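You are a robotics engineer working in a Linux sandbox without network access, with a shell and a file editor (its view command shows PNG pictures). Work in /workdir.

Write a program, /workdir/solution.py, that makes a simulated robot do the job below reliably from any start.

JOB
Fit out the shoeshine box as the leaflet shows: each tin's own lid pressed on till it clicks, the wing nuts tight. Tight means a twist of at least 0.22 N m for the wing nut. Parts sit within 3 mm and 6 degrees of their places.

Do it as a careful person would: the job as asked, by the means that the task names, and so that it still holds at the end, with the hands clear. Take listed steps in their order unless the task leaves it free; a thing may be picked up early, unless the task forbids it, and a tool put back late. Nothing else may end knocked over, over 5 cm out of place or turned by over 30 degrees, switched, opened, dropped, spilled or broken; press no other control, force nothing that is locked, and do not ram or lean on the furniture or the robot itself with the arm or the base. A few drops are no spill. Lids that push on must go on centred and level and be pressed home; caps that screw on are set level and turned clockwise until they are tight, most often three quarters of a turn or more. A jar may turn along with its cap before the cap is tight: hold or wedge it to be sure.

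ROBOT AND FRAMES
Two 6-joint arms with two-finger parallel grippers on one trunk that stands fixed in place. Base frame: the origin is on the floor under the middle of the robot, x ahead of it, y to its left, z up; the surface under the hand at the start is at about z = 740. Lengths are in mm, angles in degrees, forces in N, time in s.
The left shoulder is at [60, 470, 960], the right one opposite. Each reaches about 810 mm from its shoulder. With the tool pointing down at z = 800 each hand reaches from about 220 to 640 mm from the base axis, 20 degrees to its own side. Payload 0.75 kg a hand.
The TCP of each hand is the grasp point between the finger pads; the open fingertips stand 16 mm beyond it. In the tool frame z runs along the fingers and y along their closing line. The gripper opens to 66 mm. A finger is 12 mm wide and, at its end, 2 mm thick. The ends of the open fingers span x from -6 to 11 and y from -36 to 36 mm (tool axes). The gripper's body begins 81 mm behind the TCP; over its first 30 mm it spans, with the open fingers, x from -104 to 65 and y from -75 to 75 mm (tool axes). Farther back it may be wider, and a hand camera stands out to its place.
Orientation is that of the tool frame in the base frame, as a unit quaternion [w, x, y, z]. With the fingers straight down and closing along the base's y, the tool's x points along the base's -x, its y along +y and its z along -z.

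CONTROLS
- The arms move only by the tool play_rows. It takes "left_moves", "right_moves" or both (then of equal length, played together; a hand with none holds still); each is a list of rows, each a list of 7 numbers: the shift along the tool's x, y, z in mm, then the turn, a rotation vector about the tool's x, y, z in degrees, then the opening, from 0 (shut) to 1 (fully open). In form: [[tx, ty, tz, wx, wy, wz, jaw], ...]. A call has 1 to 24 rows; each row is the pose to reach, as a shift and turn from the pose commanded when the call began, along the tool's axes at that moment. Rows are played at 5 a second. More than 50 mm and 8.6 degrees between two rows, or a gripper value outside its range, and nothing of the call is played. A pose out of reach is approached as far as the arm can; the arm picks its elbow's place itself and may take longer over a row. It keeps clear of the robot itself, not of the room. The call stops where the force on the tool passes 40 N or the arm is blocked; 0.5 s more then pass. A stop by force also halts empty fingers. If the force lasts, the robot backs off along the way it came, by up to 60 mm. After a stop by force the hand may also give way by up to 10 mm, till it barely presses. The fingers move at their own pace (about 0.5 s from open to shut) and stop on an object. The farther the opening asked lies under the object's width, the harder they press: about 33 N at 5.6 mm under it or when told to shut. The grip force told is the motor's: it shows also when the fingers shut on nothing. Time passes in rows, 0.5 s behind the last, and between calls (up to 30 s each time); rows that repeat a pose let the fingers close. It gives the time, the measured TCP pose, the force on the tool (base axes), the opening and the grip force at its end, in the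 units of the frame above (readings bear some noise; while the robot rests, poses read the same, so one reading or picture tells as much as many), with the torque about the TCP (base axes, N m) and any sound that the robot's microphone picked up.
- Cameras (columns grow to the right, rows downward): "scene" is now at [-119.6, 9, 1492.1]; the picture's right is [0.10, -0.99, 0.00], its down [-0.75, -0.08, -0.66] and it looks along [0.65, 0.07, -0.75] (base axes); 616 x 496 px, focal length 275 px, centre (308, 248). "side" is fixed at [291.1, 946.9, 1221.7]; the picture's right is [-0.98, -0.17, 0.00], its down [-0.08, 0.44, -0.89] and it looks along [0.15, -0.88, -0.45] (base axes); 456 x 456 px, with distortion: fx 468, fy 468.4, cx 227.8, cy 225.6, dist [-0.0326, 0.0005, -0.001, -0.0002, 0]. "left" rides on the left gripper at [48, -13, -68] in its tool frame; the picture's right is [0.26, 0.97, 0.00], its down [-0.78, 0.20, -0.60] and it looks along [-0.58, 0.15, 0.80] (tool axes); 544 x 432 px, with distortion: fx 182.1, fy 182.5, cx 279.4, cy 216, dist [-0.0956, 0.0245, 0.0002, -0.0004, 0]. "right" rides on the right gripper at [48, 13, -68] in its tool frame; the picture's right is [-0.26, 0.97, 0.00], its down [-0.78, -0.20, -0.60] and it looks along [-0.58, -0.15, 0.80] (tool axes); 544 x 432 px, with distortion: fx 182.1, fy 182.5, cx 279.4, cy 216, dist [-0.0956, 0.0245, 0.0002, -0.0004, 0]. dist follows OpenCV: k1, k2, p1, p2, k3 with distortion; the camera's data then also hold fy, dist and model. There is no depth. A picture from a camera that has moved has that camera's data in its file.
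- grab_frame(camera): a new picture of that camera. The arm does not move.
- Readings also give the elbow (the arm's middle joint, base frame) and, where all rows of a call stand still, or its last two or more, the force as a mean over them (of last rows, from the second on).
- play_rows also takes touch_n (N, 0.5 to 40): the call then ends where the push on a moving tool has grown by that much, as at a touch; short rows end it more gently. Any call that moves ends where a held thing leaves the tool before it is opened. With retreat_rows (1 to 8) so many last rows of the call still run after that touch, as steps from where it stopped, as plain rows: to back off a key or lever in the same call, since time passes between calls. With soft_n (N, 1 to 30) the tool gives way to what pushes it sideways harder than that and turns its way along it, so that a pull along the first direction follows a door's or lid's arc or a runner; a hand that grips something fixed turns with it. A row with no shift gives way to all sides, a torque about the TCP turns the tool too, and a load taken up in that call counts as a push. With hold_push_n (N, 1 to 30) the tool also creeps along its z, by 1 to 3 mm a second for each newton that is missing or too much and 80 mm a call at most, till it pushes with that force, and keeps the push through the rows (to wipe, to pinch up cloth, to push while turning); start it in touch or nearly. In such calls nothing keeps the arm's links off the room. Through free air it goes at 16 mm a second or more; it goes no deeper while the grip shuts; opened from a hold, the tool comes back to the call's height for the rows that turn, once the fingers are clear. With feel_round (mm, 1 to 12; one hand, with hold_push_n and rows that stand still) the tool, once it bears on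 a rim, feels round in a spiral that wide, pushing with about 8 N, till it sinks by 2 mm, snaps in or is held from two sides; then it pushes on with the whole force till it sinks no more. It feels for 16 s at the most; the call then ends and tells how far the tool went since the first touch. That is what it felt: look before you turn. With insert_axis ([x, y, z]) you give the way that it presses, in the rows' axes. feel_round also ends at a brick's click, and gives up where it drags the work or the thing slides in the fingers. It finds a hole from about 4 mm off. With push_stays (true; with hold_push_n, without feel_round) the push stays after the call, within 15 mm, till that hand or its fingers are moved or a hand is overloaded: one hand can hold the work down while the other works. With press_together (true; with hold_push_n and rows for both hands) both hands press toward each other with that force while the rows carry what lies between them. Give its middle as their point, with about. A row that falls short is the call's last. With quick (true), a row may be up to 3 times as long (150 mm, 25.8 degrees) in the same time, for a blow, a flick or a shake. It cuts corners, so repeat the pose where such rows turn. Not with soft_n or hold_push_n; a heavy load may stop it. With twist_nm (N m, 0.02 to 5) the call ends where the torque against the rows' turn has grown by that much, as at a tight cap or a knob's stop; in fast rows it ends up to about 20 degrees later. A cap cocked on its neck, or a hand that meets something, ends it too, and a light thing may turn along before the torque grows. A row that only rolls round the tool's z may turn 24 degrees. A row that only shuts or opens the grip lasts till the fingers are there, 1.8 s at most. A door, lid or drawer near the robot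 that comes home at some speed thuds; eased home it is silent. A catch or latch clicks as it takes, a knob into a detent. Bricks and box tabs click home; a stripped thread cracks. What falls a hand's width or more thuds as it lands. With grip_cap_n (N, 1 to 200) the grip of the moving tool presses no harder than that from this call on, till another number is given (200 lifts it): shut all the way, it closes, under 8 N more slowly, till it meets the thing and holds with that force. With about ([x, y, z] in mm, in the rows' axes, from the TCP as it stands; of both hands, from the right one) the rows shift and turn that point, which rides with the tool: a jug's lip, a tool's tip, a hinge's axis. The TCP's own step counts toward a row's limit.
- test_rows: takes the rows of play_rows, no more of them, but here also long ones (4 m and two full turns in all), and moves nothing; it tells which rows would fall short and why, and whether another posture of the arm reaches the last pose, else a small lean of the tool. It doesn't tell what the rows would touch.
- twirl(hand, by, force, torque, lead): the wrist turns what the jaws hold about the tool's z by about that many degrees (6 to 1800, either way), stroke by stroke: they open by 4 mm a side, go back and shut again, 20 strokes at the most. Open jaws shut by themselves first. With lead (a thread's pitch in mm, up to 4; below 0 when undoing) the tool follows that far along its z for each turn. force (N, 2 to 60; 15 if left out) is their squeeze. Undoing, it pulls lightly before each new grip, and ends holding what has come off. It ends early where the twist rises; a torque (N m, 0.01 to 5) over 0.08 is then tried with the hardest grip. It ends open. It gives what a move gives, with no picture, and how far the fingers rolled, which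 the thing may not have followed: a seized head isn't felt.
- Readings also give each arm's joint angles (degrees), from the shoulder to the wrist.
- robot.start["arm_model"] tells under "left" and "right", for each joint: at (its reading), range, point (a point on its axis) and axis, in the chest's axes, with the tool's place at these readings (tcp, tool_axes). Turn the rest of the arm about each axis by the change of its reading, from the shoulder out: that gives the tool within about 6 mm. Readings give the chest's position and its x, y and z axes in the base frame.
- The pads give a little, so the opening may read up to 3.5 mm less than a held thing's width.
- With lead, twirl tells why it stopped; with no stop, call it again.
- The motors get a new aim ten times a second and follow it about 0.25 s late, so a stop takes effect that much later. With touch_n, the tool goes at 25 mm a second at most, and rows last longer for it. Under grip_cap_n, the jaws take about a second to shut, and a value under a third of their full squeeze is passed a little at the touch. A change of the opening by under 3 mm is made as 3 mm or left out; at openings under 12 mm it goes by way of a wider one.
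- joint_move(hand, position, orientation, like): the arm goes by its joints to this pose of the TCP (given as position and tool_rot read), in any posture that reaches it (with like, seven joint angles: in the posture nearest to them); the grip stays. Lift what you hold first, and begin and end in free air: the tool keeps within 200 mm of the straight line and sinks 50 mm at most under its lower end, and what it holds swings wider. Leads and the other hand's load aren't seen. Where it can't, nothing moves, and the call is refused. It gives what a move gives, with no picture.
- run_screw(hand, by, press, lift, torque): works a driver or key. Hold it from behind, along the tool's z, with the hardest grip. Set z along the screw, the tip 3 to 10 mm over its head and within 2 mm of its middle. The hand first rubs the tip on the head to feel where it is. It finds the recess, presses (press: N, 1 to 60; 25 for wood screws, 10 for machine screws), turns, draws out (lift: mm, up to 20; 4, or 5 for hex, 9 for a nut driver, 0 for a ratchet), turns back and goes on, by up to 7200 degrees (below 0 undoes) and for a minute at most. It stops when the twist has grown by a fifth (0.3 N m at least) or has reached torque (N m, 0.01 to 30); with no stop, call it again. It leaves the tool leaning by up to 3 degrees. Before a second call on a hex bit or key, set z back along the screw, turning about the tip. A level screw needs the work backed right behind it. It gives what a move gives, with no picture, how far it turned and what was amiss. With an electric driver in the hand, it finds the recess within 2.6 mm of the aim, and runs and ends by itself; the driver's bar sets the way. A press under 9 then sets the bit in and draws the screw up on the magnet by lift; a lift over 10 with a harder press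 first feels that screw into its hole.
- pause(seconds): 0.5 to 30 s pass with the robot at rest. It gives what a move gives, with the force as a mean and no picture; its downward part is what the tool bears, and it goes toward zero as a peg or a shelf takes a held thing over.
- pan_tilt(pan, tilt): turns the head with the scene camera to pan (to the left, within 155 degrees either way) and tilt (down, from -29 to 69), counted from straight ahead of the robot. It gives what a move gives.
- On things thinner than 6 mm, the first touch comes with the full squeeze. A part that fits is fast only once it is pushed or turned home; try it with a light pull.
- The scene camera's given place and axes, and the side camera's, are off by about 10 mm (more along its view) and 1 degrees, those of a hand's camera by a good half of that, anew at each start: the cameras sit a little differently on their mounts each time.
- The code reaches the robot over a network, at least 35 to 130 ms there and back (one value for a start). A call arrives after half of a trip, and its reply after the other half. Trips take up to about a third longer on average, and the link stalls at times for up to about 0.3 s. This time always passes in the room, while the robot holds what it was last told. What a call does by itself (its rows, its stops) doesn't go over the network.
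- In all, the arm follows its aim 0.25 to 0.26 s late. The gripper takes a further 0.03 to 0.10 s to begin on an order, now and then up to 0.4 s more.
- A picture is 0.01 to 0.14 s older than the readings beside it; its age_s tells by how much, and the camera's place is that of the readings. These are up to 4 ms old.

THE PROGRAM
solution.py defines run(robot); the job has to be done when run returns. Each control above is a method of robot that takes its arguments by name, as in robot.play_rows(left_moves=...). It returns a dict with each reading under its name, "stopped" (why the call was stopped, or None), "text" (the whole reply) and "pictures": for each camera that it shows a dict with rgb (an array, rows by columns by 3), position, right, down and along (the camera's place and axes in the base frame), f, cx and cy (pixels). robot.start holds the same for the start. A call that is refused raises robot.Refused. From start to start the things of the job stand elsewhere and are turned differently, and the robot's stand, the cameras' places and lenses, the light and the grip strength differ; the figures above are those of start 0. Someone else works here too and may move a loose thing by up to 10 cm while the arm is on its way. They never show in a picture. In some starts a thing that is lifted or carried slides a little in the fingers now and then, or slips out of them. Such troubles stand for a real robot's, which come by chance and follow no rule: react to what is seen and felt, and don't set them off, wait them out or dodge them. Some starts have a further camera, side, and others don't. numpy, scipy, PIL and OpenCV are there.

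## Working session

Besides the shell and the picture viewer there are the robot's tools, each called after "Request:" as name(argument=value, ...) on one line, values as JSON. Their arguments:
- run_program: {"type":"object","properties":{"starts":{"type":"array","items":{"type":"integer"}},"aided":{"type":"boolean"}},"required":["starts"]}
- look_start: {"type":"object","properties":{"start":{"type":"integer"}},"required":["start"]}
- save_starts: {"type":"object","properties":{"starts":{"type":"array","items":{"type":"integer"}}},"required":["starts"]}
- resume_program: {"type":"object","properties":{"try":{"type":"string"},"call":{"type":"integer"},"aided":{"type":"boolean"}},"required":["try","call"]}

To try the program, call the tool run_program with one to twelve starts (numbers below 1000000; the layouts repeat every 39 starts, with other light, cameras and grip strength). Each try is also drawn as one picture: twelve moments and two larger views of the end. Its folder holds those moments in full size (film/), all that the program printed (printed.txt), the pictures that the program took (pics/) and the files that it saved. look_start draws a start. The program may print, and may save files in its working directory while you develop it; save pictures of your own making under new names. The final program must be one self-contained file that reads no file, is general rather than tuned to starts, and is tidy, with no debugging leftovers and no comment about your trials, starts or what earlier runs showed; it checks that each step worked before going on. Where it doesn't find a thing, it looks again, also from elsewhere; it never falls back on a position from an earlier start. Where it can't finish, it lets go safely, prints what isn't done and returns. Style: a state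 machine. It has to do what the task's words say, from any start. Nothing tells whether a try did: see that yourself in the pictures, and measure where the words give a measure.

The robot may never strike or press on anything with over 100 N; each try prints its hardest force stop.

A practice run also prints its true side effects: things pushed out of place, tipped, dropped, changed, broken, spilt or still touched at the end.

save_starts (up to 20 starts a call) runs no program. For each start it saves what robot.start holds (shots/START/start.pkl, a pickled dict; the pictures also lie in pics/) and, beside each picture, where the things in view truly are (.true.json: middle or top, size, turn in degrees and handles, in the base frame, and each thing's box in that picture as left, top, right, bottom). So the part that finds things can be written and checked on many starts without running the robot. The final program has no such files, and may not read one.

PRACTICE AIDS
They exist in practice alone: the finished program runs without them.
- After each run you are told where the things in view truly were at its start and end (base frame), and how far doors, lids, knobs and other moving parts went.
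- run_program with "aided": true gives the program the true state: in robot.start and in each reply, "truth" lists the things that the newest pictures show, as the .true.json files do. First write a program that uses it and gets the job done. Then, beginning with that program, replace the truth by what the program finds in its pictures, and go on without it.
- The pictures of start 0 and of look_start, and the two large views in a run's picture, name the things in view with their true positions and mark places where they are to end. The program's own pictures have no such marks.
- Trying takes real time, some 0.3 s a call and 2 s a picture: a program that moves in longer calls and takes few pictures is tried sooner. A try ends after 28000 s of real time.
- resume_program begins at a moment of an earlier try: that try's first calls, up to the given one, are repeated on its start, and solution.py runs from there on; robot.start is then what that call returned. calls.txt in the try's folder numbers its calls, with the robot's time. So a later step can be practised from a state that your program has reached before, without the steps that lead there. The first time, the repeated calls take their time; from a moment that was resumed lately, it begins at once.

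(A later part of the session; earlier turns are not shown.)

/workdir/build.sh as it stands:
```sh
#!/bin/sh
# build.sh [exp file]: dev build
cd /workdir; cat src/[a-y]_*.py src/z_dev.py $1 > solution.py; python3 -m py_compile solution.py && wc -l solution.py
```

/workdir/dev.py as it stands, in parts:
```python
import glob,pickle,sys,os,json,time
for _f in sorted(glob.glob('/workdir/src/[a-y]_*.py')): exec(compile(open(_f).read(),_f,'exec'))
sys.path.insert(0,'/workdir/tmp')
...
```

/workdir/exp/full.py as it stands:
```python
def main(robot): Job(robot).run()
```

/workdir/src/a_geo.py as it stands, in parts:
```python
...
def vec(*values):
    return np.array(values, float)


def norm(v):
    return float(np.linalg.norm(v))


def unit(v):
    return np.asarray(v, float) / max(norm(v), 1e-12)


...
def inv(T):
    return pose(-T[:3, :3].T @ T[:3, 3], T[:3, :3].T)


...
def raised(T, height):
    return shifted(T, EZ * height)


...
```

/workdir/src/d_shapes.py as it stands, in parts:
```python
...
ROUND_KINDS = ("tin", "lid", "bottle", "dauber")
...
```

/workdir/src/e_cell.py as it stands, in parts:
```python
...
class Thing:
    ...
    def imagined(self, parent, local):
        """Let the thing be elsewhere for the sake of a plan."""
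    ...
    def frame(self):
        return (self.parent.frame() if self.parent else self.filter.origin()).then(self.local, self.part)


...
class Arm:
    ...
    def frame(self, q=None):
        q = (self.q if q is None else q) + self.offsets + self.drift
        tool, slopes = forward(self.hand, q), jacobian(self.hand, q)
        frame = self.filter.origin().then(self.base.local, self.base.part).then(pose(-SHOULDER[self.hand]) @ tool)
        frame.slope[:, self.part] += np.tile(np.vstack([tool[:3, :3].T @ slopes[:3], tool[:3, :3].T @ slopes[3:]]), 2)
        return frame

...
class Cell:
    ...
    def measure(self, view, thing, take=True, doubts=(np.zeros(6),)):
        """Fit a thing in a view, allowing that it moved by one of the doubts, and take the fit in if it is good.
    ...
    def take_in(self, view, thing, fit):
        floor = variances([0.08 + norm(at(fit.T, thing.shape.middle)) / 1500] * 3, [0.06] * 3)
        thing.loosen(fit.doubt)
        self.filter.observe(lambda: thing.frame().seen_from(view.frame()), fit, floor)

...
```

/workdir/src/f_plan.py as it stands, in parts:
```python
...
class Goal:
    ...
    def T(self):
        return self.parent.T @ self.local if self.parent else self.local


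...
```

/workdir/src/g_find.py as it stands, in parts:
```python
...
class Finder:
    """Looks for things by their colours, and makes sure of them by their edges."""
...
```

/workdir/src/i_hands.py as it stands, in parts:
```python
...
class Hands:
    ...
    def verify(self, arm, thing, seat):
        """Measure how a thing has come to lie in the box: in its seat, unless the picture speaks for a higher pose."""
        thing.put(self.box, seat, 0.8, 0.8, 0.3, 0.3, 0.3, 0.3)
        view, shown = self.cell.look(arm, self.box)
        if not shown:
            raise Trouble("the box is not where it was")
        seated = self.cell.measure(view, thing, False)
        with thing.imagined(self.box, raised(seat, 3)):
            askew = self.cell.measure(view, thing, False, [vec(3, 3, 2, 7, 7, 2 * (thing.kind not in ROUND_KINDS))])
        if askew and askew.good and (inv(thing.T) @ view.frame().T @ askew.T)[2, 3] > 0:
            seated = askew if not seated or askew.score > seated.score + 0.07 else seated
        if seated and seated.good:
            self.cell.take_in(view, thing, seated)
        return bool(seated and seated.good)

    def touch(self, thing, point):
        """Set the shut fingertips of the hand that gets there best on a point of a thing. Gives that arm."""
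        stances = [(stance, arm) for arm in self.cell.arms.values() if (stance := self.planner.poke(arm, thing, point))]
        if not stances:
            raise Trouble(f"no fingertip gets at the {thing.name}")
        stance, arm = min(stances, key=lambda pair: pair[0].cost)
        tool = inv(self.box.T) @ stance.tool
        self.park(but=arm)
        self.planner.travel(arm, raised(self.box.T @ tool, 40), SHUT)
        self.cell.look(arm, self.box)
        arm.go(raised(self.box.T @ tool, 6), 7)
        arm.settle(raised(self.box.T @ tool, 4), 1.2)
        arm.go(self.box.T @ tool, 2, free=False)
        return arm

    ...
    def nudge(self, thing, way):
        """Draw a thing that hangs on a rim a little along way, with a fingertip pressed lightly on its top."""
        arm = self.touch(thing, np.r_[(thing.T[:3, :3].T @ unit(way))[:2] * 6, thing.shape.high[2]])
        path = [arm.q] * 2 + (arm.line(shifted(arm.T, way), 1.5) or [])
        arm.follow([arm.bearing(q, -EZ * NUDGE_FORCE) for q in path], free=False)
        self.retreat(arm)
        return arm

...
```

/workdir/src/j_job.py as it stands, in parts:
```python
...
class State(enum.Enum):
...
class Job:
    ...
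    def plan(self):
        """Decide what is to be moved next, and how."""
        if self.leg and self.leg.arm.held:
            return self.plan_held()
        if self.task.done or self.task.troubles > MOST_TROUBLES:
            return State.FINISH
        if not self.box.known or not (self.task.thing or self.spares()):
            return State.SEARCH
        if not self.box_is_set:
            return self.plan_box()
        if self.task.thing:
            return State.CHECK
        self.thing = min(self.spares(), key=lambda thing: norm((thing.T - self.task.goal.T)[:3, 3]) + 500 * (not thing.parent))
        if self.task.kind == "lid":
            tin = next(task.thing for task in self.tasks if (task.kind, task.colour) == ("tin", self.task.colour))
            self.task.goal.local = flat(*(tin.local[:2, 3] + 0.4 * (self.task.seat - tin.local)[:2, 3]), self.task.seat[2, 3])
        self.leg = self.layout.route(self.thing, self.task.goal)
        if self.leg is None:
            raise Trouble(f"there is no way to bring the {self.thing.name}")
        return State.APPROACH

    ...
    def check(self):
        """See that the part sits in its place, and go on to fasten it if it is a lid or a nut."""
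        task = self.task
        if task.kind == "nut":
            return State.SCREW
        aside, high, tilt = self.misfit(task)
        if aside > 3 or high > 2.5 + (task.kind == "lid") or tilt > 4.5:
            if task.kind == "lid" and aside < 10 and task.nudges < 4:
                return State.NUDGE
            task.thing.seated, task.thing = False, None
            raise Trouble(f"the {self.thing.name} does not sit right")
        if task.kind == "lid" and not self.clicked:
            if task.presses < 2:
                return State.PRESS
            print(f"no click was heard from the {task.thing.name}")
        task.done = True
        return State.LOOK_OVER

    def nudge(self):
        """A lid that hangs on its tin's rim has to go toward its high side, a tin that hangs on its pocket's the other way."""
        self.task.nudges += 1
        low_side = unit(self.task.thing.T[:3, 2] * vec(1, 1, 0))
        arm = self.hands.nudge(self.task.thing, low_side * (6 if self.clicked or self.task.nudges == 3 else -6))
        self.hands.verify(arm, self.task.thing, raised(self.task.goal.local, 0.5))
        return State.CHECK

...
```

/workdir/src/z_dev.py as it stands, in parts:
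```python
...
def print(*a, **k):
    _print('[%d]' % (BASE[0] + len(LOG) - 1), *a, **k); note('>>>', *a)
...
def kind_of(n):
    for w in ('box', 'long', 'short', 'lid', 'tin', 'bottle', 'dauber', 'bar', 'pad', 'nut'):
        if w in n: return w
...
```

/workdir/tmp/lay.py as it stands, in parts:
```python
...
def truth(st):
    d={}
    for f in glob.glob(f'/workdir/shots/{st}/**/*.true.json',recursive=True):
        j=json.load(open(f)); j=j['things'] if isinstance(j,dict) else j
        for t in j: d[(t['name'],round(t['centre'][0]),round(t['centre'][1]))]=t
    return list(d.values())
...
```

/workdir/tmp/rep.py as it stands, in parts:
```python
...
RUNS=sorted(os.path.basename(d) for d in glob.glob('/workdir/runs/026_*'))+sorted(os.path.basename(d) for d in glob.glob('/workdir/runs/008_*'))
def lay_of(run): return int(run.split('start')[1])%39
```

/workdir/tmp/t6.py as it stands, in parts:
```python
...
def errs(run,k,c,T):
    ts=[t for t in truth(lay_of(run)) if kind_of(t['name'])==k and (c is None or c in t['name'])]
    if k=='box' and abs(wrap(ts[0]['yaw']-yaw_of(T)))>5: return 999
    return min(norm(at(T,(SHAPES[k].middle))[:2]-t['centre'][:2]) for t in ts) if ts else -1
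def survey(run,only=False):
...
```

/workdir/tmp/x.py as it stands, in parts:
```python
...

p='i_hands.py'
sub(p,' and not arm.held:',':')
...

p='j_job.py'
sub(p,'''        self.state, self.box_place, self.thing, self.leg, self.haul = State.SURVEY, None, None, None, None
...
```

```bash
cd /workdir
cat > tmp/e1.py <<'E'
from tmp.ed import *
cut('i_hands.py','        seated = self.cell.measure(view, thing, False)','    def touch','''        fit = self.cell.measure(view, thing, False)
        with thing.imagined(self.box, raised(seat, 3)):
            askew = self.cell.measure(view, thing, False, [vec(4, 4, 2, 7, 7, 2 * (thing.kind not in ROUND_KINDS))])
        if askew and askew.good:
            higher = (inv(thing.T) @ view.frame().T @ askew.T)[2, 3] > -0.7
            fit = askew if not fit or askew.score > fit.score + (0.09 if higher else 0.3) else fit
        if fit and fit.good:
            self.cell.take_in(view, thing, fit)
        return bool(fit and fit.good)

''')
sub('j_job.py','''if task.kind == "lid" and aside < 10 and''','''if task.kind in ("tin", "lid") and aside < 12 and''')
cut('j_job.py','''        """A lid that hangs on''','''        return State.CHECK

    def press''','''        """A lid that hangs on its tin's rim has to go toward its high side; a tin has to go toward its pocket."""
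        task, thing = self.task, self.task.thing
        task.nudges += 1
        way = (task.goal.T - thing.T)[:3, 3] * vec(1, 1, 0)
        if task.kind == "lid" and norm(way) < 6:
            way = unit(thing.T[:3, 2] * vec(1, 1, 0)) * (4 if self.clicked or task.nudges == 3 else -4)
        arm = self.hands.nudge(thing, way + 2 * unit(way))
        self.hands.verify(arm, thing, task.goal.local)
''')
E
./py tmp/e1.py; ./build.sh "exp/dbg.py exp/full.py"
```

```text
2689 solution.py
```

Request:
run_program(starts=[36,29,40,45], aided=true)

```text
start 36: the program ran to its end; ended at 13 s after 5 calls; force stops 0; side effects: none; picture: runs/032_start36/film.png
truly, at the start (base frame, mm): shoeshine box middle [470.0, -5.0, 815.0], turned -80.0 degrees; long divider middle [451.0, -223.0, 764.0], turned -2.0 degrees; short divider middle [449.0, -265.0, 764.0], turned -2.0 degrees; short divider middle [448.0, -307.0, 764.0], turned -2.0 degrees; small black polish tin middle [379.0, 315.0, 751.0], turned -66.0 degrees; small brown polish tin middle [507.0, 215.0, 751.0], turned 48.0 degrees; small neutral polish tin middle [522.0, 357.0, 751.0], turned -41.0 degrees; blue-capped bottle middle [602.0, 310.0, 784.0], turned -179.0 degrees; red-capped bottle middle [621.0, 56.0, 784.0], turned -19.0 degrees; round dauber middle [527.0, -479.0, 782.0], turned 22.0 degrees; round dauber middle [719.0, -403.0, 782.0], turned 73.0 degrees; footrest bar middle [285.0, -14.0, 748.0], turned -92.0 degrees; rubber-topped foot pad middle [395.0, -400.0, 760.0], turned 0.0 degrees; black tin lid middle [520.0, 446.0, 745.0], turned -95.0 degrees; brown tin lid middle [331.0, 215.0, 745.0], turned -179.0 degrees; neutral tin lid middle [269.0, 361.0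, 745.0], turned -102.0 degrees
truly, at the end (base frame, mm): shoeshine box middle [470.0, -5.0, 815.0], turned -80.0 degrees; long divider middle [451.0, -223.0, 764.0], turned -2.0 degrees; short divider middle [449.0, -265.0, 764.0], turned -2.0 degrees; short divider middle [448.0, -307.0, 764.0], turned -2.0 degrees; small black polish tin middle [379.0, 315.0, 751.0], turned -66.0 degrees; small brown polish tin middle [507.0, 215.0, 751.0], turned 48.0 degrees; small neutral polish tin middle [522.0, 357.0, 751.0], turned -41.0 degrees; blue-capped bottle middle [602.0, 310.0, 784.0], turned -179.0 degrees; red-capped bottle middle [621.0, 56.0, 784.0], turned -19.0 degrees; round dauber middle [527.0, -479.0, 782.0], turned 22.0 degrees; round dauber middle [719.0, -403.0, 782.0], turned 73.0 degrees; footrest bar middle [285.0, -14.0, 748.0], turned -92.0 degrees; rubber-topped foot pad middle [395.0, -400.0, 760.0], turned 0.0 degrees; black tin lid middle [520.0, 446.0, 745.0], turned -95.0 degrees; brown tin lid middle [331.0, 215.0, 745.0], turned -179.0 degrees; neutral tin lid middle [269.0, 361.0, 745.0], turned -102.0 degrees
Traceback (most recent call last):
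  File "solution.py", line 2608, in run
    try: main(Rec(robot))
         ~~~~^^^^^^^^^^^^
  File "solution.py", line 2689, in main
    def main(robot): Job(robot).run()
                     ~~~~~~~~~~~~~~^^
  File "solution.py", line 2345, in run
    self.state = self.advance()
                 ~~~~~~~~~~~~^^
  File "solution.py", line 2646, in _adv
    n=BASE[0]+len(LOG)-1; r=_advance(self); x=''
                            ~~~~~~~~^^^^^^
  File "solution.py", line 2349, in advance
    return getattr(self, self.state.name.lower())()
           ~~~~~~~~~~~~~~~~~~~~~~~~~~~~~~~~~~~~~~^^
  File "solution.py", line 2369, in survey
    self.finder.calibrate(views[-1])
    ~~~~~~~~~~~~~~~~~~~~~^^^^^^^^^^^
  File "solution.py", line 1694, in calibrate
    self.cell.measure_fingers(view)
    ~~~~~~~~~~~~~~~~~~~~~~~~~^^^^^^
  File "solution.py", line 1356, in measure_fingers
    fit = fit_shape(view, finger_edges(view.arm.width), frame.T, self.filter.spread(frame), good=0.78)
                          ~~~~~~~~~~~~^^^^^^^^^^^^^^^^
  File "solution.py", line 754, in finger_edges
    return s.done()
           ~~~~~~^^
  File "solution.py", line 287, in done
    self.rows = np.array(self.rows).reshape(-1, 8)
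                ~~~~~~~~^^^^^^^^^^^
ValueError: setting an array element with a sequence. The requested array has an inhomogeneous shape after 1 dimensions. The detected shape was (206,) + inhomogeneous part.
[5] calls 6 real 16 cpu 5

start 29: the program ran to its end; ended at 13 s after 5 calls; force stops 0; side effects: none; picture: runs/032_start29/film.png
truly, at the start (base frame, mm): shoeshine box middle [447.0, 59.0, 815.0], turned -88.0 degrees; long divider middle [455.0, -170.0, 764.0], turned 0.0 degrees; short divider middle [455.0, -212.0, 764.0], turned 0.0 degrees; short divider middle [455.0, -254.0, 764.0], turned 0.0 degrees; small black polish tin middle [419.0, 386.0, 751.0], turned -76.0 degrees; small brown polish tin middle [510.0, 397.0, 751.0], turned -14.0 degrees; small neutral polish tin middle [436.0, 295.0, 751.0], turned -165.0 degrees; blue-capped bottle middle [669.0, 321.0, 784.0], turned -118.0 degrees; red-capped bottle middle [586.0, 341.0, 784.0], turned -6.0 degrees; round dauber middle [676.0, -260.0, 782.0], turned 114.0 degrees; round dauber middle [586.0, 9.0, 782.0], turned -12.0 degrees; footrest bar middle [293.0, 31.0, 748.0], turned -84.0 degrees; rubber-topped foot pad middle [371.0, -445.0, 753.0], turned 11.0 degrees; black tin lid middle [618.0, 443.0, 745.0], turned -43.0 degrees; brown tin lid middle [614.0, 149.0, 745.0], turned -53.0 degrees; neutral tin lid middle [310.0, 425.0, 745.0], turned -59.0 degrees
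truly, at the end (base frame, mm): shoeshine box middle [447.0, 59.0, 815.0], turned -88.0 degrees; long divider middle [455.0, -170.0, 764.0], turned 0.0 degrees; short divider middle [455.0, -212.0, 764.0], turned 0.0 degrees; short divider middle [455.0, -254.0, 764.0], turned 0.0 degrees; small black polish tin middle [419.0, 386.0, 751.0], turned -76.0 degrees; small brown polish tin middle [510.0, 397.0, 751.0], turned -14.0 degrees; small neutral polish tin middle [436.0, 295.0, 751.0], turned -165.0 degrees; blue-capped bottle middle [669.0, 321.0, 784.0], turned -118.0 degrees; red-capped bottle middle [586.0, 341.0, 784.0], turned -6.0 degrees; round dauber middle [676.0, -260.0, 782.0], turned 114.0 degrees; round dauber middle [586.0, 9.0, 782.0], turned -12.0 degrees; footrest bar middle [293.0, 31.0, 748.0], turned -84.0 degrees; rubber-topped foot pad middle [371.0, -445.0, 753.0], turned 11.0 degrees; black tin lid middle [618.0, 443.0, 745.0], turned -43.0 degrees; brown tin lid middle [614.0, 149.0, 745.0], turned -53.0 degrees; neutral tin lid middle [310.0, 425.0, 745.0], turned -59.0 degrees
Traceback (most recent call last):
  File "solution.py", line 2608, in run
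    try: main(Rec(robot))
         ~~~~^^^^^^^^^^^^
  File "solution.py", line 2689, in main
    def main(robot): Job(robot).run()
                     ~~~~~~~~~~~~~~^^
  File "solution.py", line 2345, in run
    self.state = self.advance()
                 ~~~~~~~~~~~~^^
  File "solution.py", line 2646, in _adv
    n=BASE[0]+len(LOG)-1; r=_advance(self); x=''
                            ~~~~~~~~^^^^^^
  File "solution.py", line 2349, in advance
    return getattr(self, self.state.name.lower())()
           ~~~~~~~~~~~~~~~~~~~~~~~~~~~~~~~~~~~~~~^^
  File "solution.py", line 2369, in survey
    self.finder.calibrate(views[-1])
    ~~~~~~~~~~~~~~~~~~~~~^^^^^^^^^^^
  File "solution.py", line 1694, in calibrate
    self.cell.measure_fingers(view)
    ~~~~~~~~~~~~~~~~~~~~~~~~~^^^^^^
  File "solution.py", line 1356, in measure_fingers
    fit = fit_shape(view, finger_edges(view.arm.width), frame.T, self.filter.spread(frame), good=0.78)
                          ~~~~~~~~~~~~^^^^^^^^^^^^^^^^
  File "solution.py", line 754, in finger_edges
    return s.done()
           ~~~~~~^^
  File "solution.py", line 287, in done
    self.rows = np.array(self.rows).reshape(-1, 8)
                ~~~~~~~~^^^^^^^^^^^
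ValueError: setting an array element with a sequence. The requested array has an inhomogeneous shape after 1 dimensions. The detected shape was (206,) + inhomogeneous part.
[5] calls 6 real 17 cpu 6

start 40: the program ran to its end; ended at 13 s after 5 calls; force stops 0; side effects: none; picture: runs/032_start40/film.png
truly, at the start (base frame, mm): shoeshine box middle [559.0, -81.0, 815.0], turned -178.0 degrees; long divider middle [454.0, -217.0, 764.0], turned 3.0 degrees; short divider middle [456.0, -259.0, 764.0], turned 3.0 degrees; short divider middle [458.0, -301.0, 764.0], turned 3.0 degrees; small black polish tin middle [597.0, 92.0, 751.0], turned -104.0 degrees; small brown polish tin middle [405.0, 411.0, 751.0], turned -179.0 degrees; small neutral polish tin middle [501.0, 174.0, 751.0], turned 43.0 degrees; blue-capped bottle middle [441.0, 526.0, 784.0], turned -80.0 degrees; red-capped bottle middle [478.0, 368.0, 784.0], turned 157.0 degrees; round dauber middle [592.0, -309.0, 782.0], turned 174.0 degrees; round dauber middle [452.0, -521.0, 782.0], turned 61.0 degrees; footrest bar middle [355.0, 0.0, 748.0], turned -90.0 degrees; rubber-topped foot pad middle [458.0, -391.0, 760.0], turned -3.0 degrees; black tin lid middle [322.0, 458.0, 745.0], turned 163.0 degrees; brown tin lid middle [395.0, 283.0, 745.0], turned -101.0 degrees; neutral tin lid middle [562.0, 361.0, 745.0], turned -138.0 degrees
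truly, at the end (base frame, mm): shoeshine box middle [559.0, -81.0, 815.0], turned -178.0 degrees; long divider middle [454.0, -217.0, 764.0], turned 3.0 degrees; short divider middle [456.0, -259.0, 764.0], turned 3.0 degrees; short divider middle [458.0, -301.0, 764.0], turned 3.0 degrees; small black polish tin middle [597.0, 92.0, 751.0], turned -104.0 degrees; small brown polish tin middle [405.0, 411.0, 751.0], turned -179.0 degrees; small neutral polish tin middle [501.0, 174.0, 751.0], turned 43.0 degrees; blue-capped bottle middle [441.0, 526.0, 784.0], turned -80.0 degrees; red-capped bottle middle [478.0, 368.0, 784.0], turned 157.0 degrees; round dauber middle [592.0, -309.0, 782.0], turned 174.0 degrees; round dauber middle [452.0, -521.0, 782.0], turned 61.0 degrees; footrest bar middle [355.0, 0.0, 748.0], turned -90.0 degrees; rubber-topped foot pad middle [458.0, -391.0, 760.0], turned -3.0 degrees; black tin lid middle [322.0, 458.0, 745.0], turned 163.0 degrees; brown tin lid middle [395.0, 283.0, 745.0], turned -101.0 degrees; neutral tin lid middle [562.0, 361.0, 745.0], turned -138.0 degrees
Traceback (most recent call last):
  File "solution.py", line 2608, in run
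    try: main(Rec(robot))
         ~~~~^^^^^^^^^^^^
  File "solution.py", line 2689, in main
    def main(robot): Job(robot).run()
                     ~~~~~~~~~~~~~~^^
  File "solution.py", line 2345, in run
    self.state = self.advance()
                 ~~~~~~~~~~~~^^
  File "solution.py", line 2646, in _adv
    n=BASE[0]+len(LOG)-1; r=_advance(self); x=''
                            ~~~~~~~~^^^^^^
  File "solution.py", line 2349, in advance
    return getattr(self, self.state.name.lower())()
           ~~~~~~~~~~~~~~~~~~~~~~~~~~~~~~~~~~~~~~^^
  File "solution.py", line 2369, in survey
    self.finder.calibrate(views[-1])
    ~~~~~~~~~~~~~~~~~~~~~^^^^^^^^^^^
  File "solution.py", line 1694, in calibrate
    self.cell.measure_fingers(view)
    ~~~~~~~~~~~~~~~~~~~~~~~~~^^^^^^
  File "solution.py", line 1356, in measure_fingers
    fit = fit_shape(view, finger_edges(view.arm.width), frame.T, self.filter.spread(frame), good=0.78)
                          ~~~~~~~~~~~~^^^^^^^^^^^^^^^^
  File "solution.py", line 754, in finger_edges
    return s.done()
           ~~~~~~^^
  File "solution.py", line 287, in done
    self.rows = np.array(self.rows).reshape(-1, 8)
                ~~~~~~~~^^^^^^^^^^^
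ValueError: setting an array element with a sequence. The requested array has an inhomogeneous shape after 1 dimensions. The detected shape was (206,) + inhomogeneous part.
[5] calls 6 real 16 cpu 5

start 45: the program ran to its end; ended at 17 s after 5 calls; force stops 0; side effects: none; picture: runs/032_start45/film.png
truly, at the start (base frame, mm): shoeshine box middle [470.0, -17.0, 815.0], turned 90.0 degrees; long divider middle [468.0, -256.0, 764.0], turned -1.0 degrees; short divider middle [467.0, -298.0, 764.0], turned -1.0 degrees; short divider middle [466.0, -340.0, 764.0], turned -1.0 degrees; small black polish tin middle [314.0, 478.0, 751.0], turned 54.0 degrees; small brown polish tin middle [611.0, 187.0, 751.0], turned -53.0 degrees; small neutral polish tin middle [642.0, 354.0, 751.0], turned 74.0 degrees; blue-capped bottle middle [503.0, 261.0, 784.0], turned -129.0 degrees; red-capped bottle middle [620.0, -70.0, 784.0], turned -121.0 degrees; round dauber middle [677.0, -336.0, 782.0], turned -153.0 degrees; round dauber middle [269.0, -387.0, 782.0], turned 145.0 degrees; footrest bar middle [277.0, -80.0, 748.0], turned -89.0 degrees; rubber-topped foot pad middle [622.0, -538.0, 756.0], turned -49.0 degrees; black tin lid middle [421.0, 322.0, 745.0], turned -156.0 degrees; brown tin lid middle [270.0, 220.0, 745.0], turned -75.0 degrees; neutral tin lid middle [361.0, 200.0, 745.0], turned 63.0 degrees
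truly, at the end (base frame, mm): shoeshine box middle [470.0, -17.0, 815.0], turned 90.0 degrees; long divider middle [468.0, -256.0, 764.0], turned -1.0 degrees; short divider middle [467.0, -298.0, 764.0], turned -1.0 degrees; short divider middle [466.0, -340.0, 764.0], turned -1.0 degrees; small black polish tin middle [314.0, 478.0, 751.0], turned 54.0 degrees; small brown polish tin middle [611.0, 187.0, 751.0], turned -53.0 degrees; small neutral polish tin middle [642.0, 354.0, 751.0], turned 74.0 degrees; blue-capped bottle middle [503.0, 261.0, 784.0], turned -129.0 degrees; red-capped bottle middle [620.0, -70.0, 784.0], turned -121.0 degrees; round dauber middle [677.0, -336.0, 782.0], turned -153.0 degrees; round dauber middle [269.0, -387.0, 782.0], turned 145.0 degrees; footrest bar middle [277.0, -80.0, 748.0], turned -89.0 degrees; rubber-topped foot pad middle [622.0, -538.0, 756.0], turned -49.0 degrees; black tin lid middle [421.0, 322.0, 745.0], turned -156.0 degrees; brown tin lid middle [270.0, 220.0, 745.0], turned -75.0 degrees; neutral tin lid middle [361.0, 200.0, 745.0], turned 63.0 degrees
Traceback (most recent call last):
  File "solution.py", line 2608, in run
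    try: main(Rec(robot))
         ~~~~^^^^^^^^^^^^
  File "solution.py", line 2689, in main
    def main(robot): Job(robot).run()
                     ~~~~~~~~~~~~~~^^
  File "solution.py", line 2345, in run
    self.state = self.advance()
                 ~~~~~~~~~~~~^^
  File "solution.py", line 2646, in _adv
    n=BASE[0]+len(LOG)-1; r=_advance(self); x=''
                            ~~~~~~~~^^^^^^
  File "solution.py", line 2349, in advance
    return getattr(self, self.state.name.lower())()
           ~~~~~~~~~~~~~~~~~~~~~~~~~~~~~~~~~~~~~~^^
  File "solution.py", line 2369, in survey
    self.finder.calibrate(views[-1])
    ~~~~~~~~~~~~~~~~~~~~~^^^^^^^^^^^
  File "solution.py", line 1694, in calibrate
    self.cell.measure_fingers(view)
    ~~~~~~~~~~~~~~~~~~~~~~~~~^^^^^^
  File "solution.py", line 1356, in measure_fingers
    fit = fit_shape(view, finger_edges(view.arm.width), frame.T, self.filter.spread(frame), good=0.78)
                          ~~~~~~~~~~~~^^^^^^^^^^^^^^^^
  File "solution.py", line 754, in finger_edges
    return s.done()
           ~~~~~~^^
  File "solution.py", line 287, in done
    self.rows = np.array(self.rows).reshape(-1, 8)
                ~~~~~~~~^^^^^^^^^^^
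ValueError: setting an array element with a sequence. The requested array has an inhomogeneous shape after 1 dimensions. The detected shape was (206,) + inhomogeneous part.
[5] calls 6 real 23 cpu 10
```

```bash
cd /workdir && grep -n "rows.append" src/d_shapes.py; sed -n '/^def finger_edges/,/return s.done/p' src/d_shapes.py; cat tmp/t11.py
```

```text
189:                s.rows.append(np.r_[on(x + c, -61.9) + EZ * d, -0.4 * d, 0, 0.4 * c, 1])
def finger_edges(opening):
    """The fingers' edges and screw holes in the tool frame, to find the hand camera's place on its mount."""
    s = Shape()
    for side in (-1, 1):
        def on(x, z, out=0.0):
            return vec(x, side * (opening / 2 + 0.1 * (16 - z) + out), z)
        for a, b in ((on(-2.5, 16.1), on(7.4, 16.1)), (on(-2.5, 16.1), on(-26.2, -49.6)),
                     (on(1.26, -1.45), on(-18.25, -55.5)), (on(1.26, -1.45), on(9.5, -43.1)),
                     (on(-18.25, -55.5), on(10.4, -55.6)), (on(7.4, 16.1, 2.0), on(16.8, -31.6, 18.5))):
            s.line(a, b, spacing=4)
        s.line(on(7.4, 16.1), on(18.4, -39.3), 0.5, 4)
        for x in (-12.8, -0.8, 11.2):
            for c, d, _ in circle(1.0, 0, count=8):
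                s.rows.append(np.r_[on(x + c, -61.9) + EZ * d, -0.4 * d, 0, 0.4 * c, 1])
        s.solid([on(-2.3, 16.1, 0.1), on(7.2, 16.1, 0.1), on(7.2, 16.1, 0.5), on(18.1, -39.3, 0.1),
                 on(16.3, -31.6, 17.5), on(15.4, -39.3, 0.1)])
        for profile, inner in ((((18.4, -39.6), (26.4, -47.6), (26.4, -54.6), (20.4, -59.6), (16.4, -51.6)), 0.2),
                               (((19.4, -57.6), (19.4, -81.6), (-16.6, -81.6), (-16.6, -57.6)), 1.5)):
            s.solid([on(x, z, out) for x, z in profile for out in (inner, 21)])
    return s.done()
from t6 import *
C=[]
for run in RUNS[int(sys.argv[1]):int(sys.argv[2])]:
    DEBUG.clear(); cell,F,V,th=survey(run)
    bad=[(t.name,errs(run,t.kind,t.colour,t.T) if t.known else None) for t in th]
    low=min([(max(e[1] for e in DEBUG if e[0]==t.name and norm(e[3][:2,3]-t.T[:2,3])<20),t.name) for t in th if t.known and t.kind in('tin','lid')])
    print(run,lay_of(run),[b for b in bad if b[1] is None or b[1]>22],low,[t.T[:2,3].round() for t in th if t.kind=='nut' and t.known],flush=True)
    for t in th:
        if t.kind=='nut' and t.known:
            T=t.T; t.local=None; sk=skin_of('nut')
            for s in F.sights(V):
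                idx,seen=s.locate(at(inv(s.eye)@T,sk.points)); f=((sk.normals@T[:3,:3].T)@unit(s.eye[:3,3]-T[:3,3])>.3)&seen
                if f.sum()>10: C.append(np.r_[norm(s.eye[:3,3]-T[:3,3]),np.median(s.colours[idx][f],0),s.colours[idx][f].std(0)])
            t.local=T
C=np.array(C); print(np.percentile(C,(10,50,90),0))
```

```bash
cd /workdir && sed -i 's/0.4 \* c, 1\])/0.4 * c, 1, 0])/' src/d_shapes.py && (./py tmp/t11.py 0 8 > tmp/o1.txt 2>&1 & ./py tmp/t11.py 8 16 > tmp/o2.txt 2>&1; wait); grep -h start tmp/o1.txt tmp/o2.txt | sed 's/np.float64//g; s/array//g' | cut -c1-200; tail -3 tmp/o1.txt
```

```text
    DEBUG.clear(); cell,F,V,th=survey(run)
    ^^^^^
NameError: name 'DEBUG' is not defined
```

```bash
cd /workdir && cat tmp/t6.py; cat > tmp/t12.py <<'E'
from t6 import *
LOWS=[]
_es=Finder.edge_score
def es(self,thing,T,views,d):
    r=_es(self,thing,T,views,d); LOWS.append((thing.name,r,T)); return r
Finder.edge_score=es
for run in RUNS[int(sys.argv[1]):int(sys.argv[2])]:
    del LOWS[:]; cell,F,V,th=survey(run)
    bad=[(t.name,errs(run,t.kind,t.colour,t.T) if t.known else None) for t in th]
    low=[min([round(max([e[1] for e in LOWS if e[0]==t.name and norm(e[2][:2,3]-t.T[:2,3])<20],default=9),2) for t in th if t.known and t.kind==k],default=0) for k in('tin','lid')]
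    print(run,lay_of(run),[b for b in bad if b[1] is None or b[1]>22],low,flush=True)
E
(./py tmp/t12.py 0 8 > tmp/o1.txt 2>&1 & ./py tmp/t12.py 8 16 > tmp/o2.txt 2>&1; wait); cat tmp/o1.txt tmp/o2.txt | sed 's/np.float64//g; s/array//g' | cut -c1-200
```

```text
from rep import *
ORDER=[('leaflet',None),('box',None),('bar',None),('pad',None),('rest',None),('rack',None),('long',None),('short',None),('short',None),('bottle','blue'),('bottle','red')]+[(k,c) for c in ('black','brown','neutral') for k in ('tin','lid')]+[('dauber',None)]*2+[('nut',None)]*2
def errs(run,k,c,T):
    ts=[t for t in truth(lay_of(run)) if kind_of(t['name'])==k and (c is None or c in t['name'])]
    if k=='box' and abs(wrap(ts[0]['yaw']-yaw_of(T)))>5: return 999
    return min(norm(at(T,(SHAPES[k].middle))[:2]-t['centre'][:2]) for t in ts) if ts else -1
def survey(run,only=False):
    V=[]
    for cell,v in walk(run):
        if not V:
            F=Finder(cell); th=[cell.add(k+(c or '')[:3],k,c) for k,c in ORDER]; F.find_landmarks(v)
        elif only: break
        else: F.calibrate(v)
        V.append(v)
    F.find_all(th,V); return cell,F,V,th
if __name__=='__main__':
  for run in RUNS[int(sys.argv[1]):int(sys.argv[2])]:
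    t0=time.time(); DEBUG.clear(); cell,F,V,th=survey(run,run<'020')
    out=[]
    for t in th:
        d=[e for e in DEBUG if e[0]==t.name]; d=d[-6:] if t.kind in LANDMARKS else d
        e=errs(run,t.kind,t.colour,t.T) if t.known else None
        rest=[x for x in d if t.known and norm((x[3]-t.T)[:3,3])>30 and all(not u.known or norm((x[3]-u.T)[:2,3])>25 for u in th)]
        if t.known: d=sorted(rest,key=lambda x:-x[1]-2*x[2])[:1][::-1] and [min(d,key=lambda e:norm((e[3]-t.T)[:3,3])+abs(wrap(yaw_of(e[3])-yaw_of(t.T))))]+sorted(rest,key=lambda x:-x[1]-2*x[2])[:1] or [min(d,key=lambda e:norm((e[3]-t.T)[:3,3])+abs(wrap(yaw_of(e[3])-yaw_of(t.T))))]+([d[0] if d[0][2]<d[1][2] else d[1]] if t.kind=='box' else [])
        out.append('%s %s%s'%(t.name,','.join('%.0f/%.0f'%(100*x[1],100*x[2]) for x in d),' MISSING' if e is None else '' if e<0 else '' if e<15 else '(%.0f)'%e if e<30 else ' WRONG'))
    print(run,lay_of(run),'%.0fs'%(time.time()-t0),' '.join(out),flush=True)
    im=canvas(V[0],2,1)
    for t in th:
        if t.known: draw(im,V[0],t.shape,inv(V[0].frame().T)@t.T)
    cv2.imwrite(f'tmp/det_{run}.png',im[270:720,100:1130])
026_start100 22 [('lidneu', None)] [0.66, 0.75]
026_start101 23 [] [0.63, 0.61]
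026_start103 25 [] [0.66, 0.55]
026_start81 3 [('rack', None), ('long', None), ('short', 70.17599922501863), ('short', 57.436346811194774)] [0.65, 0.66]
026_start84 6 [] [0.64, 0.66]
026_start89 11 [] [0.67, 0.74]
026_start90 12 [] [0.63, 0.65]
026_start91 13 [] [0.7, 0.74]
026_start93 15 [] [0.72, 0.71]
026_start96 18 [] [0.61, 0.68]
026_start98 20 [] [0.65, 0.63]
026_start99 21 [('tinbla', 283.12308255048777), ('lidbla', 284.470449889302)] [0.58, 0.66]
008_start40 1 [] [0.71, 0.66]
008_start41 2 [('bottleblu', None), ('bottlered', None), ('lidbro', None), ('tinneu', None), ('lidneu', 523.4207998542305), ('dauber', None)] [0.53, 0.53]
008_start42 3 [] [0.68, 0.66]
008_start43 4 [] [0.71, 0.69]
```

```bash
cd /workdir && grep -n "src/" dev.py; sed -i "s#'/workdir/src/#os.environ.get('SRC','/workdir/src')+'/#" dev.py; grep -n "src" dev.py; head -3 dev.py; (for i in 0 3 ; do SRC=/workdir/src_bak8 ./py tmp/t12.py $i $((i+1)); done > tmp/o1.txt 2>&1 & for i in 11 13; do SRC=/workdir/src_bak8 ./py tmp/t12.py $i $((i+1)); done > tmp/o2.txt 2>&1; wait); cat tmp/o1.txt tmp/o2.txt | cut -c1-200
```

```text
2:for _f in sorted(glob.glob('/workdir/src/[a-y]_*.py')): exec(compile(open(_f).read(),_f,'exec'))
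2:for _f in sorted(glob.glob(os.environ.get('SRC','/workdir/src')+'/[a-y]_*.py')): exec(compile(open(_f).read(),_f,'exec'))
import glob,pickle,sys,os,json,time
for _f in sorted(glob.glob(os.environ.get('SRC','/workdir/src')+'/[a-y]_*.py')): exec(compile(open(_f).read(),_f,'exec'))
sys.path.insert(0,'/workdir/tmp')
026_start100 22 [] [0.64, 0.57]
026_start81 3 [] [0.66, 0.63]
026_start99 21 [] [0.62, 0.69]
008_start41 2 [('box', 23.33424595739721), ('bar', 22.663614146435602), ('bottleblu', None), ('bottlered', None), ('lidbla', None), ('lidbro', 500.48899419905507), ('tinneu', None), ('lidneu', None), 
```

```bash
cd /workdir && cat > tmp/t13.py <<'E'
from t6 import *
LOWS=[]
_es=Finder.edge_score
def es(self,thing,T,views,d):
    r=_es(self,thing,T,views,d); LOWS.append((thing.name,r,T)); return r
Finder.edge_score=es
_c=Finder.candidates; VO=[]
def c(self,thing,s,n):
    r=_c(self,thing,s,n); VO.extend(v for v,T in r); return r
Finder.candidates=c
run=RUNS[int(sys.argv[1])]; cell,F,V,th=survey(run)
for t in th:
    if t.name in sys.argv[2:]:
        print(run,t.name,errs(run,t.kind,t.colour,t.T) if t.known else None,[(x['centre'][:2]) for x in truth(lay_of(run)) if kind_of(x['name'])==t.kind and (t.colour or '') in x['name']])
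        print('   ',' '.join('%.2f/%.2f@%d,%d'%(v,e[1],*e[2][:2,3]) for e,v in zip(LOWS,VO) if e[0]==t.name))
E
(./py tmp/t13.py 0 lidneu tinneu; ./py tmp/t13.py 3 rack long) > tmp/o1.txt 2>&1 & (./py tmp/t13.py 11 lidbla tinbla;  SRC=/workdir/src_bak8 ./py tmp/t13.py 11 lidbla tinbla) > tmp/o2.txt 2>&1; wait; cat tmp/o1.txt tmp/o2.txt | cut -c1-300
```

```text
026_start100 tinneu 6.714216020081985 [[478.0, 252.0]]
    0.26/0.66@475,246 0.35/0.65@279,353
026_start100 lidneu None [[287.0, 360.0]]
    0.36/0.51@284,358
026_start81 rack -1 []
    0.53/0.66@470,-206 0.31/0.46@471,-203 0.55/0.39@466,-213 0.64/0.42@434,-204
026_start81 long 2.672616199880463 [[471.0, -162.0]]
    0.71/0.84@473,-162 0.62/0.54@474,-204 0.35/0.49@474,-246
026_start99 tinbla 287.18199420213875 [[395.0, 521.0]]
    0.12/0.71@399,518 0.36/0.60@674,436
026_start99 lidbla 280.3758119499543 [[674.0, 443.0]]
    -0.04/0.66@403,524 -0.09/0.75@679,441
026_start99 tinbla 6.857286421145443 [[395.0, 521.0]]
    0.81/0.69@399,518
026_start99 lidbla 7.538431961030704 [[674.0, 443.0]]
    0.73/0.62@403,522 0.54/0.72@678,442
```

```bash
cd /workdir && cat src/d_skins.py
```

```text
# ---------------------------------------------------------------- finding things by their colours

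# Each paint beside the table's: log lightness, red over green, green over blue; then the spread of each.
PAINTS = {
    "table": (0.0, 0.0, 0.0, 0.16, 0.022, 0.026),
    "wear": (0.03, 0.12, 0.11, 0.13, 0.08, 0.08),
    "teak": (-0.43, 0.38, 0.34, 0.28, 0.055, 0.1),
    "cedar": (-0.02, 0.34, 0.31, 0.13, 0.04, 0.06),
    "pine": (0.08, 0.19, 0.29, 0.27, 0.05, 0.08),
    "ply": (-0.15, 0.22, 0.29, 0.24, 0.035, 0.055),
    "black": (-0.85, 0.04, 0.03, 0.22, 0.03, 0.035),
    "lacquer": (-0.6, 0.04, 0.02, 0.22, 0.025, 0.03),
    "brown": (-0.58, 0.3, 0.17, 0.18, 0.08, 0.08),
    "tan": (-0.23, 0.36, 0.26, 0.2, 0.1, 0.11),
    "cream": (0.38, 0.045, 0.24, 0.13, 0.035, 0.055),
    "ivory": (0.4, 0.04, 0.11, 0.14, 0.028, 0.055),
    "white": (0.36, 0.04, 0.03, 0.15, 0.025, 0.04),
    "steel": (-0.3, 0.07, 0.09, 0.25, 0.05, 0.08),
    "blue": (-0.22, -0.33, -0.46, 0.22, 0.14, 0.12),
    "red": (-0.42, 1.0, 0.07, 0.25, 0.24, 0.05),
    "beech": (-0.29, 0.18, 0.22, 0.22, 0.045, 0.07),
    "bristle": (-0.48, 0.145, 0.1, 0.17, 0.04, 0.04),
    "brass": (-0.45, 0.15, 0.42, 0.4, 0.06, 0.2),
}
ANY_COLOUR = 10.0


def likeness(colours, paint):
    """How densely the colours of a paint (or of one paint for each spot) lie at these colours."""
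    mean, spread = np.split(np.asarray(paint, np.float32), 2, axis=-1)
    return 1 / (1 + (((colours - mean) / spread) ** 2).sum(-1) / 6) ** 4 / spread.prod(-1)


def bareness(colours):
    return likeness(colours, PAINTS["table"]) + 0.12 * likeness(colours, PAINTS["wear"])


class Skin:
    """Painted spots on a thing as it rests, and spots round it where the table should show."""

    def __init__(self, kind, bands, top=(), rest=None, count=80, halo=7.0):
        """bands gives the paints up to each height, top those of the top face out to each radius."""
        self.rest = np.eye(4) if rest is None else rest
        shape, random = SHAPES[kind], np.random.default_rng(1)
        hulls = [ConvexHull(solid) for solid in shape.solids]
        faces = np.vstack([hull.points[hull.simplices] for hull in hulls])
        normals = np.vstack([hull.equations[:, :3] for hull in hulls])
        areas = np.linalg.norm(np.cross(faces[:, 1] - faces[:, 0], faces[:, 2] - faces[:, 0]), axis=1)
        areas *= np.maximum(0, 1 + 1.5 * normals @ self.rest[2, :3])
        drawn = random.choice(len(faces), 3 * count, p=areas / areas.sum())
        points, normals = np.einsum("nk,nkd->nd", random.dirichlet([1.3] * 3, len(drawn)), faces[drawn]), normals[drawn]
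        paints = [next(paint for radius, paint in top if norm(p[:2]) < radius) if top and n[2] > 0.9
                  else next(paint for height, paint in bands if p[2] < height) for p, n in zip(points, normals)]
        kept = [k for k, p in enumerate(points + 0.5 * normals) if paints[k] and shape.distance(p[None], 1) > 0.2][:count]
        self.paints = np.array([PAINTS[paints[k]] for k in kept], np.float32)
        self.points, self.normals = at(self.rest, points[kept]), normals[kept] @ self.rest[:3, :3].T

        body = at(self.rest, shape.points)
        hull = ConvexHull(body[:, :2])
        sides = body[hull.simplices, :2]
        lengths = np.linalg.norm(sides[:, 0] - sides[:, 1], axis=1)
        drawn = random.choice(len(sides), 48, p=lengths / lengths.sum())
        outward, behind = hull.equations[drawn, :2], np.arange(len(drawn)) % 2
        rim = np.einsum("nk,nkd->nd", random.dirichlet([1, 1], len(drawn)), sides[drawn]) + halo * outward
        self.halo = np.column_stack([rim, behind * body[:, 2].max()])
        self.halo_normals = np.column_stack([outward * (1 - 2 * behind[:, None]), 0 * behind])
        self.extent = float(np.linalg.norm(body[:, :2], axis=1).max())
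        self.width = 2 * float(-hull.equations[:, 2].max())
        self.glossy = kind in ("tin", "lid")
        self.turns = 40 if kind == "leaflet" else 180 if kind not in ROUND_KINDS else 360 * (self.rest[2, 2] ** 2 < 0.5)


class Sight:
    """A view made ready for a search: its colours beside the table's, and how far it sees past known things."""

    def __init__(self, view, screens):
        self.view, self.eye = view, view.frame().T
        self.rays = view.rays(np.stack(np.meshgrid(np.arange(0, view.width, 3), np.arange(0, view.height, 3)), -1))
        self.depth = np.full(self.rays.shape[:2], np.inf, np.float32)
        for screen in screens:
            self.cover(*screen)
        sinking = self.rays @ self.eye[2, :3]
        reach = (self.eye[2, 3] - TABLE_Z) / np.maximum(-sinking, 1e-3)
        spots = at(self.eye, self.rays * reach[..., None])
        bare = (reach < self.depth) & (abs(spots[..., 0] - 510) < 190) & (abs(spots[..., 1]) < 570)
        self.usable = bare.sum() > 100
        self.colours = np.log(view.tone + 0.04) @ np.array([[1 / 3, 1, 0], [1 / 3, -1, 1], [1 / 3, 0, -1]], np.float32)
        samples = self.colours[::3, ::3][bare | ~self.usable]
        table = np.diag(np.percentile(samples, (55, 25, 25), axis=0))
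        for _ in range(6):
            table = np.average(samples, 0, likeness(samples - table, PAINTS["table"]))
        self.colours -= table.astype(np.float32)
        self.burnt = np.where(view.tone[..., 1] > 0.95, 5 * ANY_COLOUR, 0)
        self.bare = np.minimum(bareness(self.colours), np.where(self.burnt, ANY_COLOUR, np.inf))

    def cover(self, shape, T, margin):
        """Put in a known shape at the pose T (camera's frame)."""
        middle, back = at(T, shape.middle), inv(T)
        across = np.linalg.norm(np.cross(self.rays, middle), axis=2) / np.linalg.norm(self.rays, axis=2)
        near = across < shape.radius + 3 * margin
        if near.any():
            found = shape.depths(back[:3, 3], self.rays[near] @ back[:3, :3].T, margin + 1.5)
            self.depth[near] = np.minimum(self.depth[near], found)

    def locate(self, points):
        """The pixels (rows, columns) of points in the camera's frame, and which of them can be seen."""
        pixels = self.view.project(points)
        seen = (points[..., 2] > 12) & self.view.inside(pixels)
        u, v = np.moveaxis(np.where(seen[..., None], pixels + 0.5, 0).astype(np.int32), -1, 0)
        return (v, u), seen & (points[..., 2] < self.depth[(v + 1) // 3, (u + 1) // 3])

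    def agreement(self, skin, places, count=None):
        """For each place (x, y, z, yaw): the votes for a skin there, and the share of it that can be seen."""
        back, angles = inv(self.eye), np.radians(places[:, 3:])
        cos, sin = np.cos(angles), np.sin(angles)

        def turned(v):
            return np.stack([cos * v[:, 0] - sin * v[:, 1], sin * v[:, 0] + cos * v[:, 1], 0 * cos + v[:, 2]], -1)

        toward = self.eye[:3, 3] - places[:, :3]
        toward /= np.linalg.norm(toward, axis=1, keepdims=True)
        facing = np.maximum(np.einsum("hnd,hd->hn", turned(skin.normals[:count]), toward), 0)
        facing /= facing.sum(1, keepdims=True) + 1e-6
        index, seen = self.locate(at(back, places[:, None, :3] + turned(skin.points[:count])))
        paints, bare = skin.paints[:count], self.bare[index]
        like = likeness(self.colours[index], paints) + self.burnt[index] * (paints[:, 0] > 0.3)
        votes = ((like - bare - 0.5 * ANY_COLOUR) / (like + bare + ANY_COLOUR) * facing * seen).sum(1)
        share = (facing * seen).sum(1)
        if skin.glossy:
            votes = np.maximum(votes, 0.25 * votes)
        if count is None and skin.turns != 40:
            facing = np.einsum("hnd,hd->hn", turned(skin.halo_normals), toward) > -0.05
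            index, seen = self.locate(at(back, places[:, None, :3] + turned(skin.halo)))
            covered = ANY_COLOUR / (self.bare[index] + ANY_COLOUR)
            votes -= 0.8 * share * (covered * facing * seen).sum(1) / ((facing * seen).sum(1) + 3)
        return votes, share


def poll(sights, skin, places, count=None):
    """The mean vote of several sights for each place; it fades where little of the skin is seen."""
    votes, shares = np.zeros(len(places)), np.full(len(places), 0.4)
    for sight in sights:
        points = at(inv(sight.eye), places[:, :3])
        near = (points[:, 2] > 0) & sight.view.inside(sight.view.project(points), -150)
        vote, share = sight.agreement(skin, places[near], count)
        votes[near] += vote
        shares[near] += share
    return votes / shares


def leading(places, votes, count):
    """The places with the most votes, but only a part of them from any one patch of the table."""
    places = places[np.argsort(-votes)]
    patches = places[:, :2] // 70 @ (1, 100)
    order = np.argsort(patches, kind="stable")
    rank = np.empty(len(places))
    rank[order] = np.arange(len(places)) - np.searchsorted(patches[order], patches[order])
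    return places[rank < count / 15][:count]


def seek(sights, skin, allowed, heights=(TABLE_Z,), count=5):
    """The best few poses for a skin, with their votes, wherever allowed(points) lets it be."""
    pitch = float(np.clip(skin.width / 4, 4.5, 20))
    swing = min(30.0, 1.5 * math.degrees(pitch / skin.extent))
    spots = corners(np.arange(200, 900, pitch), np.arange(-700, 700, pitch), heights)
    spots = spots[allowed(spots)]
    yaws = np.arange(-skin.turns / 2, skin.turns / 2 + 1e-3, swing)
    places = np.column_stack([np.repeat(spots, len(yaws), 0), np.tile(yaws, len(spots))]).astype(np.float32)
    for used, kept in ((4, 8000), (16, 900), (None, 300)):
        if len(places):
            parts = np.array_split(places, 1 + len(places) // 20000)
            places = leading(places, np.hstack([poll(sights, skin, part, used) for part in parts]), kept)
    found = []
    while len(places) and len(found) < count:
        close = np.linalg.norm(places[:, :2] - places[0, :2], axis=1) < 4 * pitch
        close &= abs(wrap(places[:, 3] - places[0, 3], max(skin.turns, 180))) < 3 * swing
        group, places = places[close][:6], places[~close]
        for scale in (0.5, 0.25, 0.12):
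            jitter = RANDOM.normal(size=(60, 4)) * vec(pitch, pitch, 0, min(swing, skin.turns)) * scale
            group = np.vstack([group, np.resize(group, jitter.shape) + jitter])
            votes = poll(sights, skin, group)
            group = group[np.argsort(-votes)[:6]]
        found.append((float(votes.max()), flat(*group[0]) @ skin.rest))
    return [entry for entry in found if entry[0] > max(vote for vote, _ in found) - 0.3]


DISC_PAINTS = {"black": ("black", "black", "lacquer"), "brown": ("brown", "brown", "tan"), "neutral": ("steel", "cream", "ivory")}


@functools.lru_cache(maxsize=None)
def skin_of(kind, colour=None):
    if kind == "tin":
        band, polish, _ = DISC_PAINTS[colour]
        return Skin(kind, ((13, band), (99, "steel")), ((99, polish),))
    if kind == "lid":
        lacquer = DISC_PAINTS[colour][2]
        return Skin(kind, ((99, None),), ((0 if colour == "neutral" else 14, None), (99, lacquer)))
    if kind == "bottle":
        body = "white" if colour == "blue" else "brown"
        return Skin(kind, ((12, body), (45, None), (65, body), (99, colour)))
    if kind == "dauber":
        return Skin(kind, ((68.3, "beech"), (99, "bristle")))
    if kind == "pad":
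        return Skin(kind, ((21, "teak"), (99, "black")))
    paint = {"box": "teak", "bar": "cedar", "rack": "ply", "nut": "brass", "leaflet": "white"}.get(kind, "pine")
    return Skin(kind, ((999, paint),), count=160 if kind in ("box", "leaflet") else 80)
```

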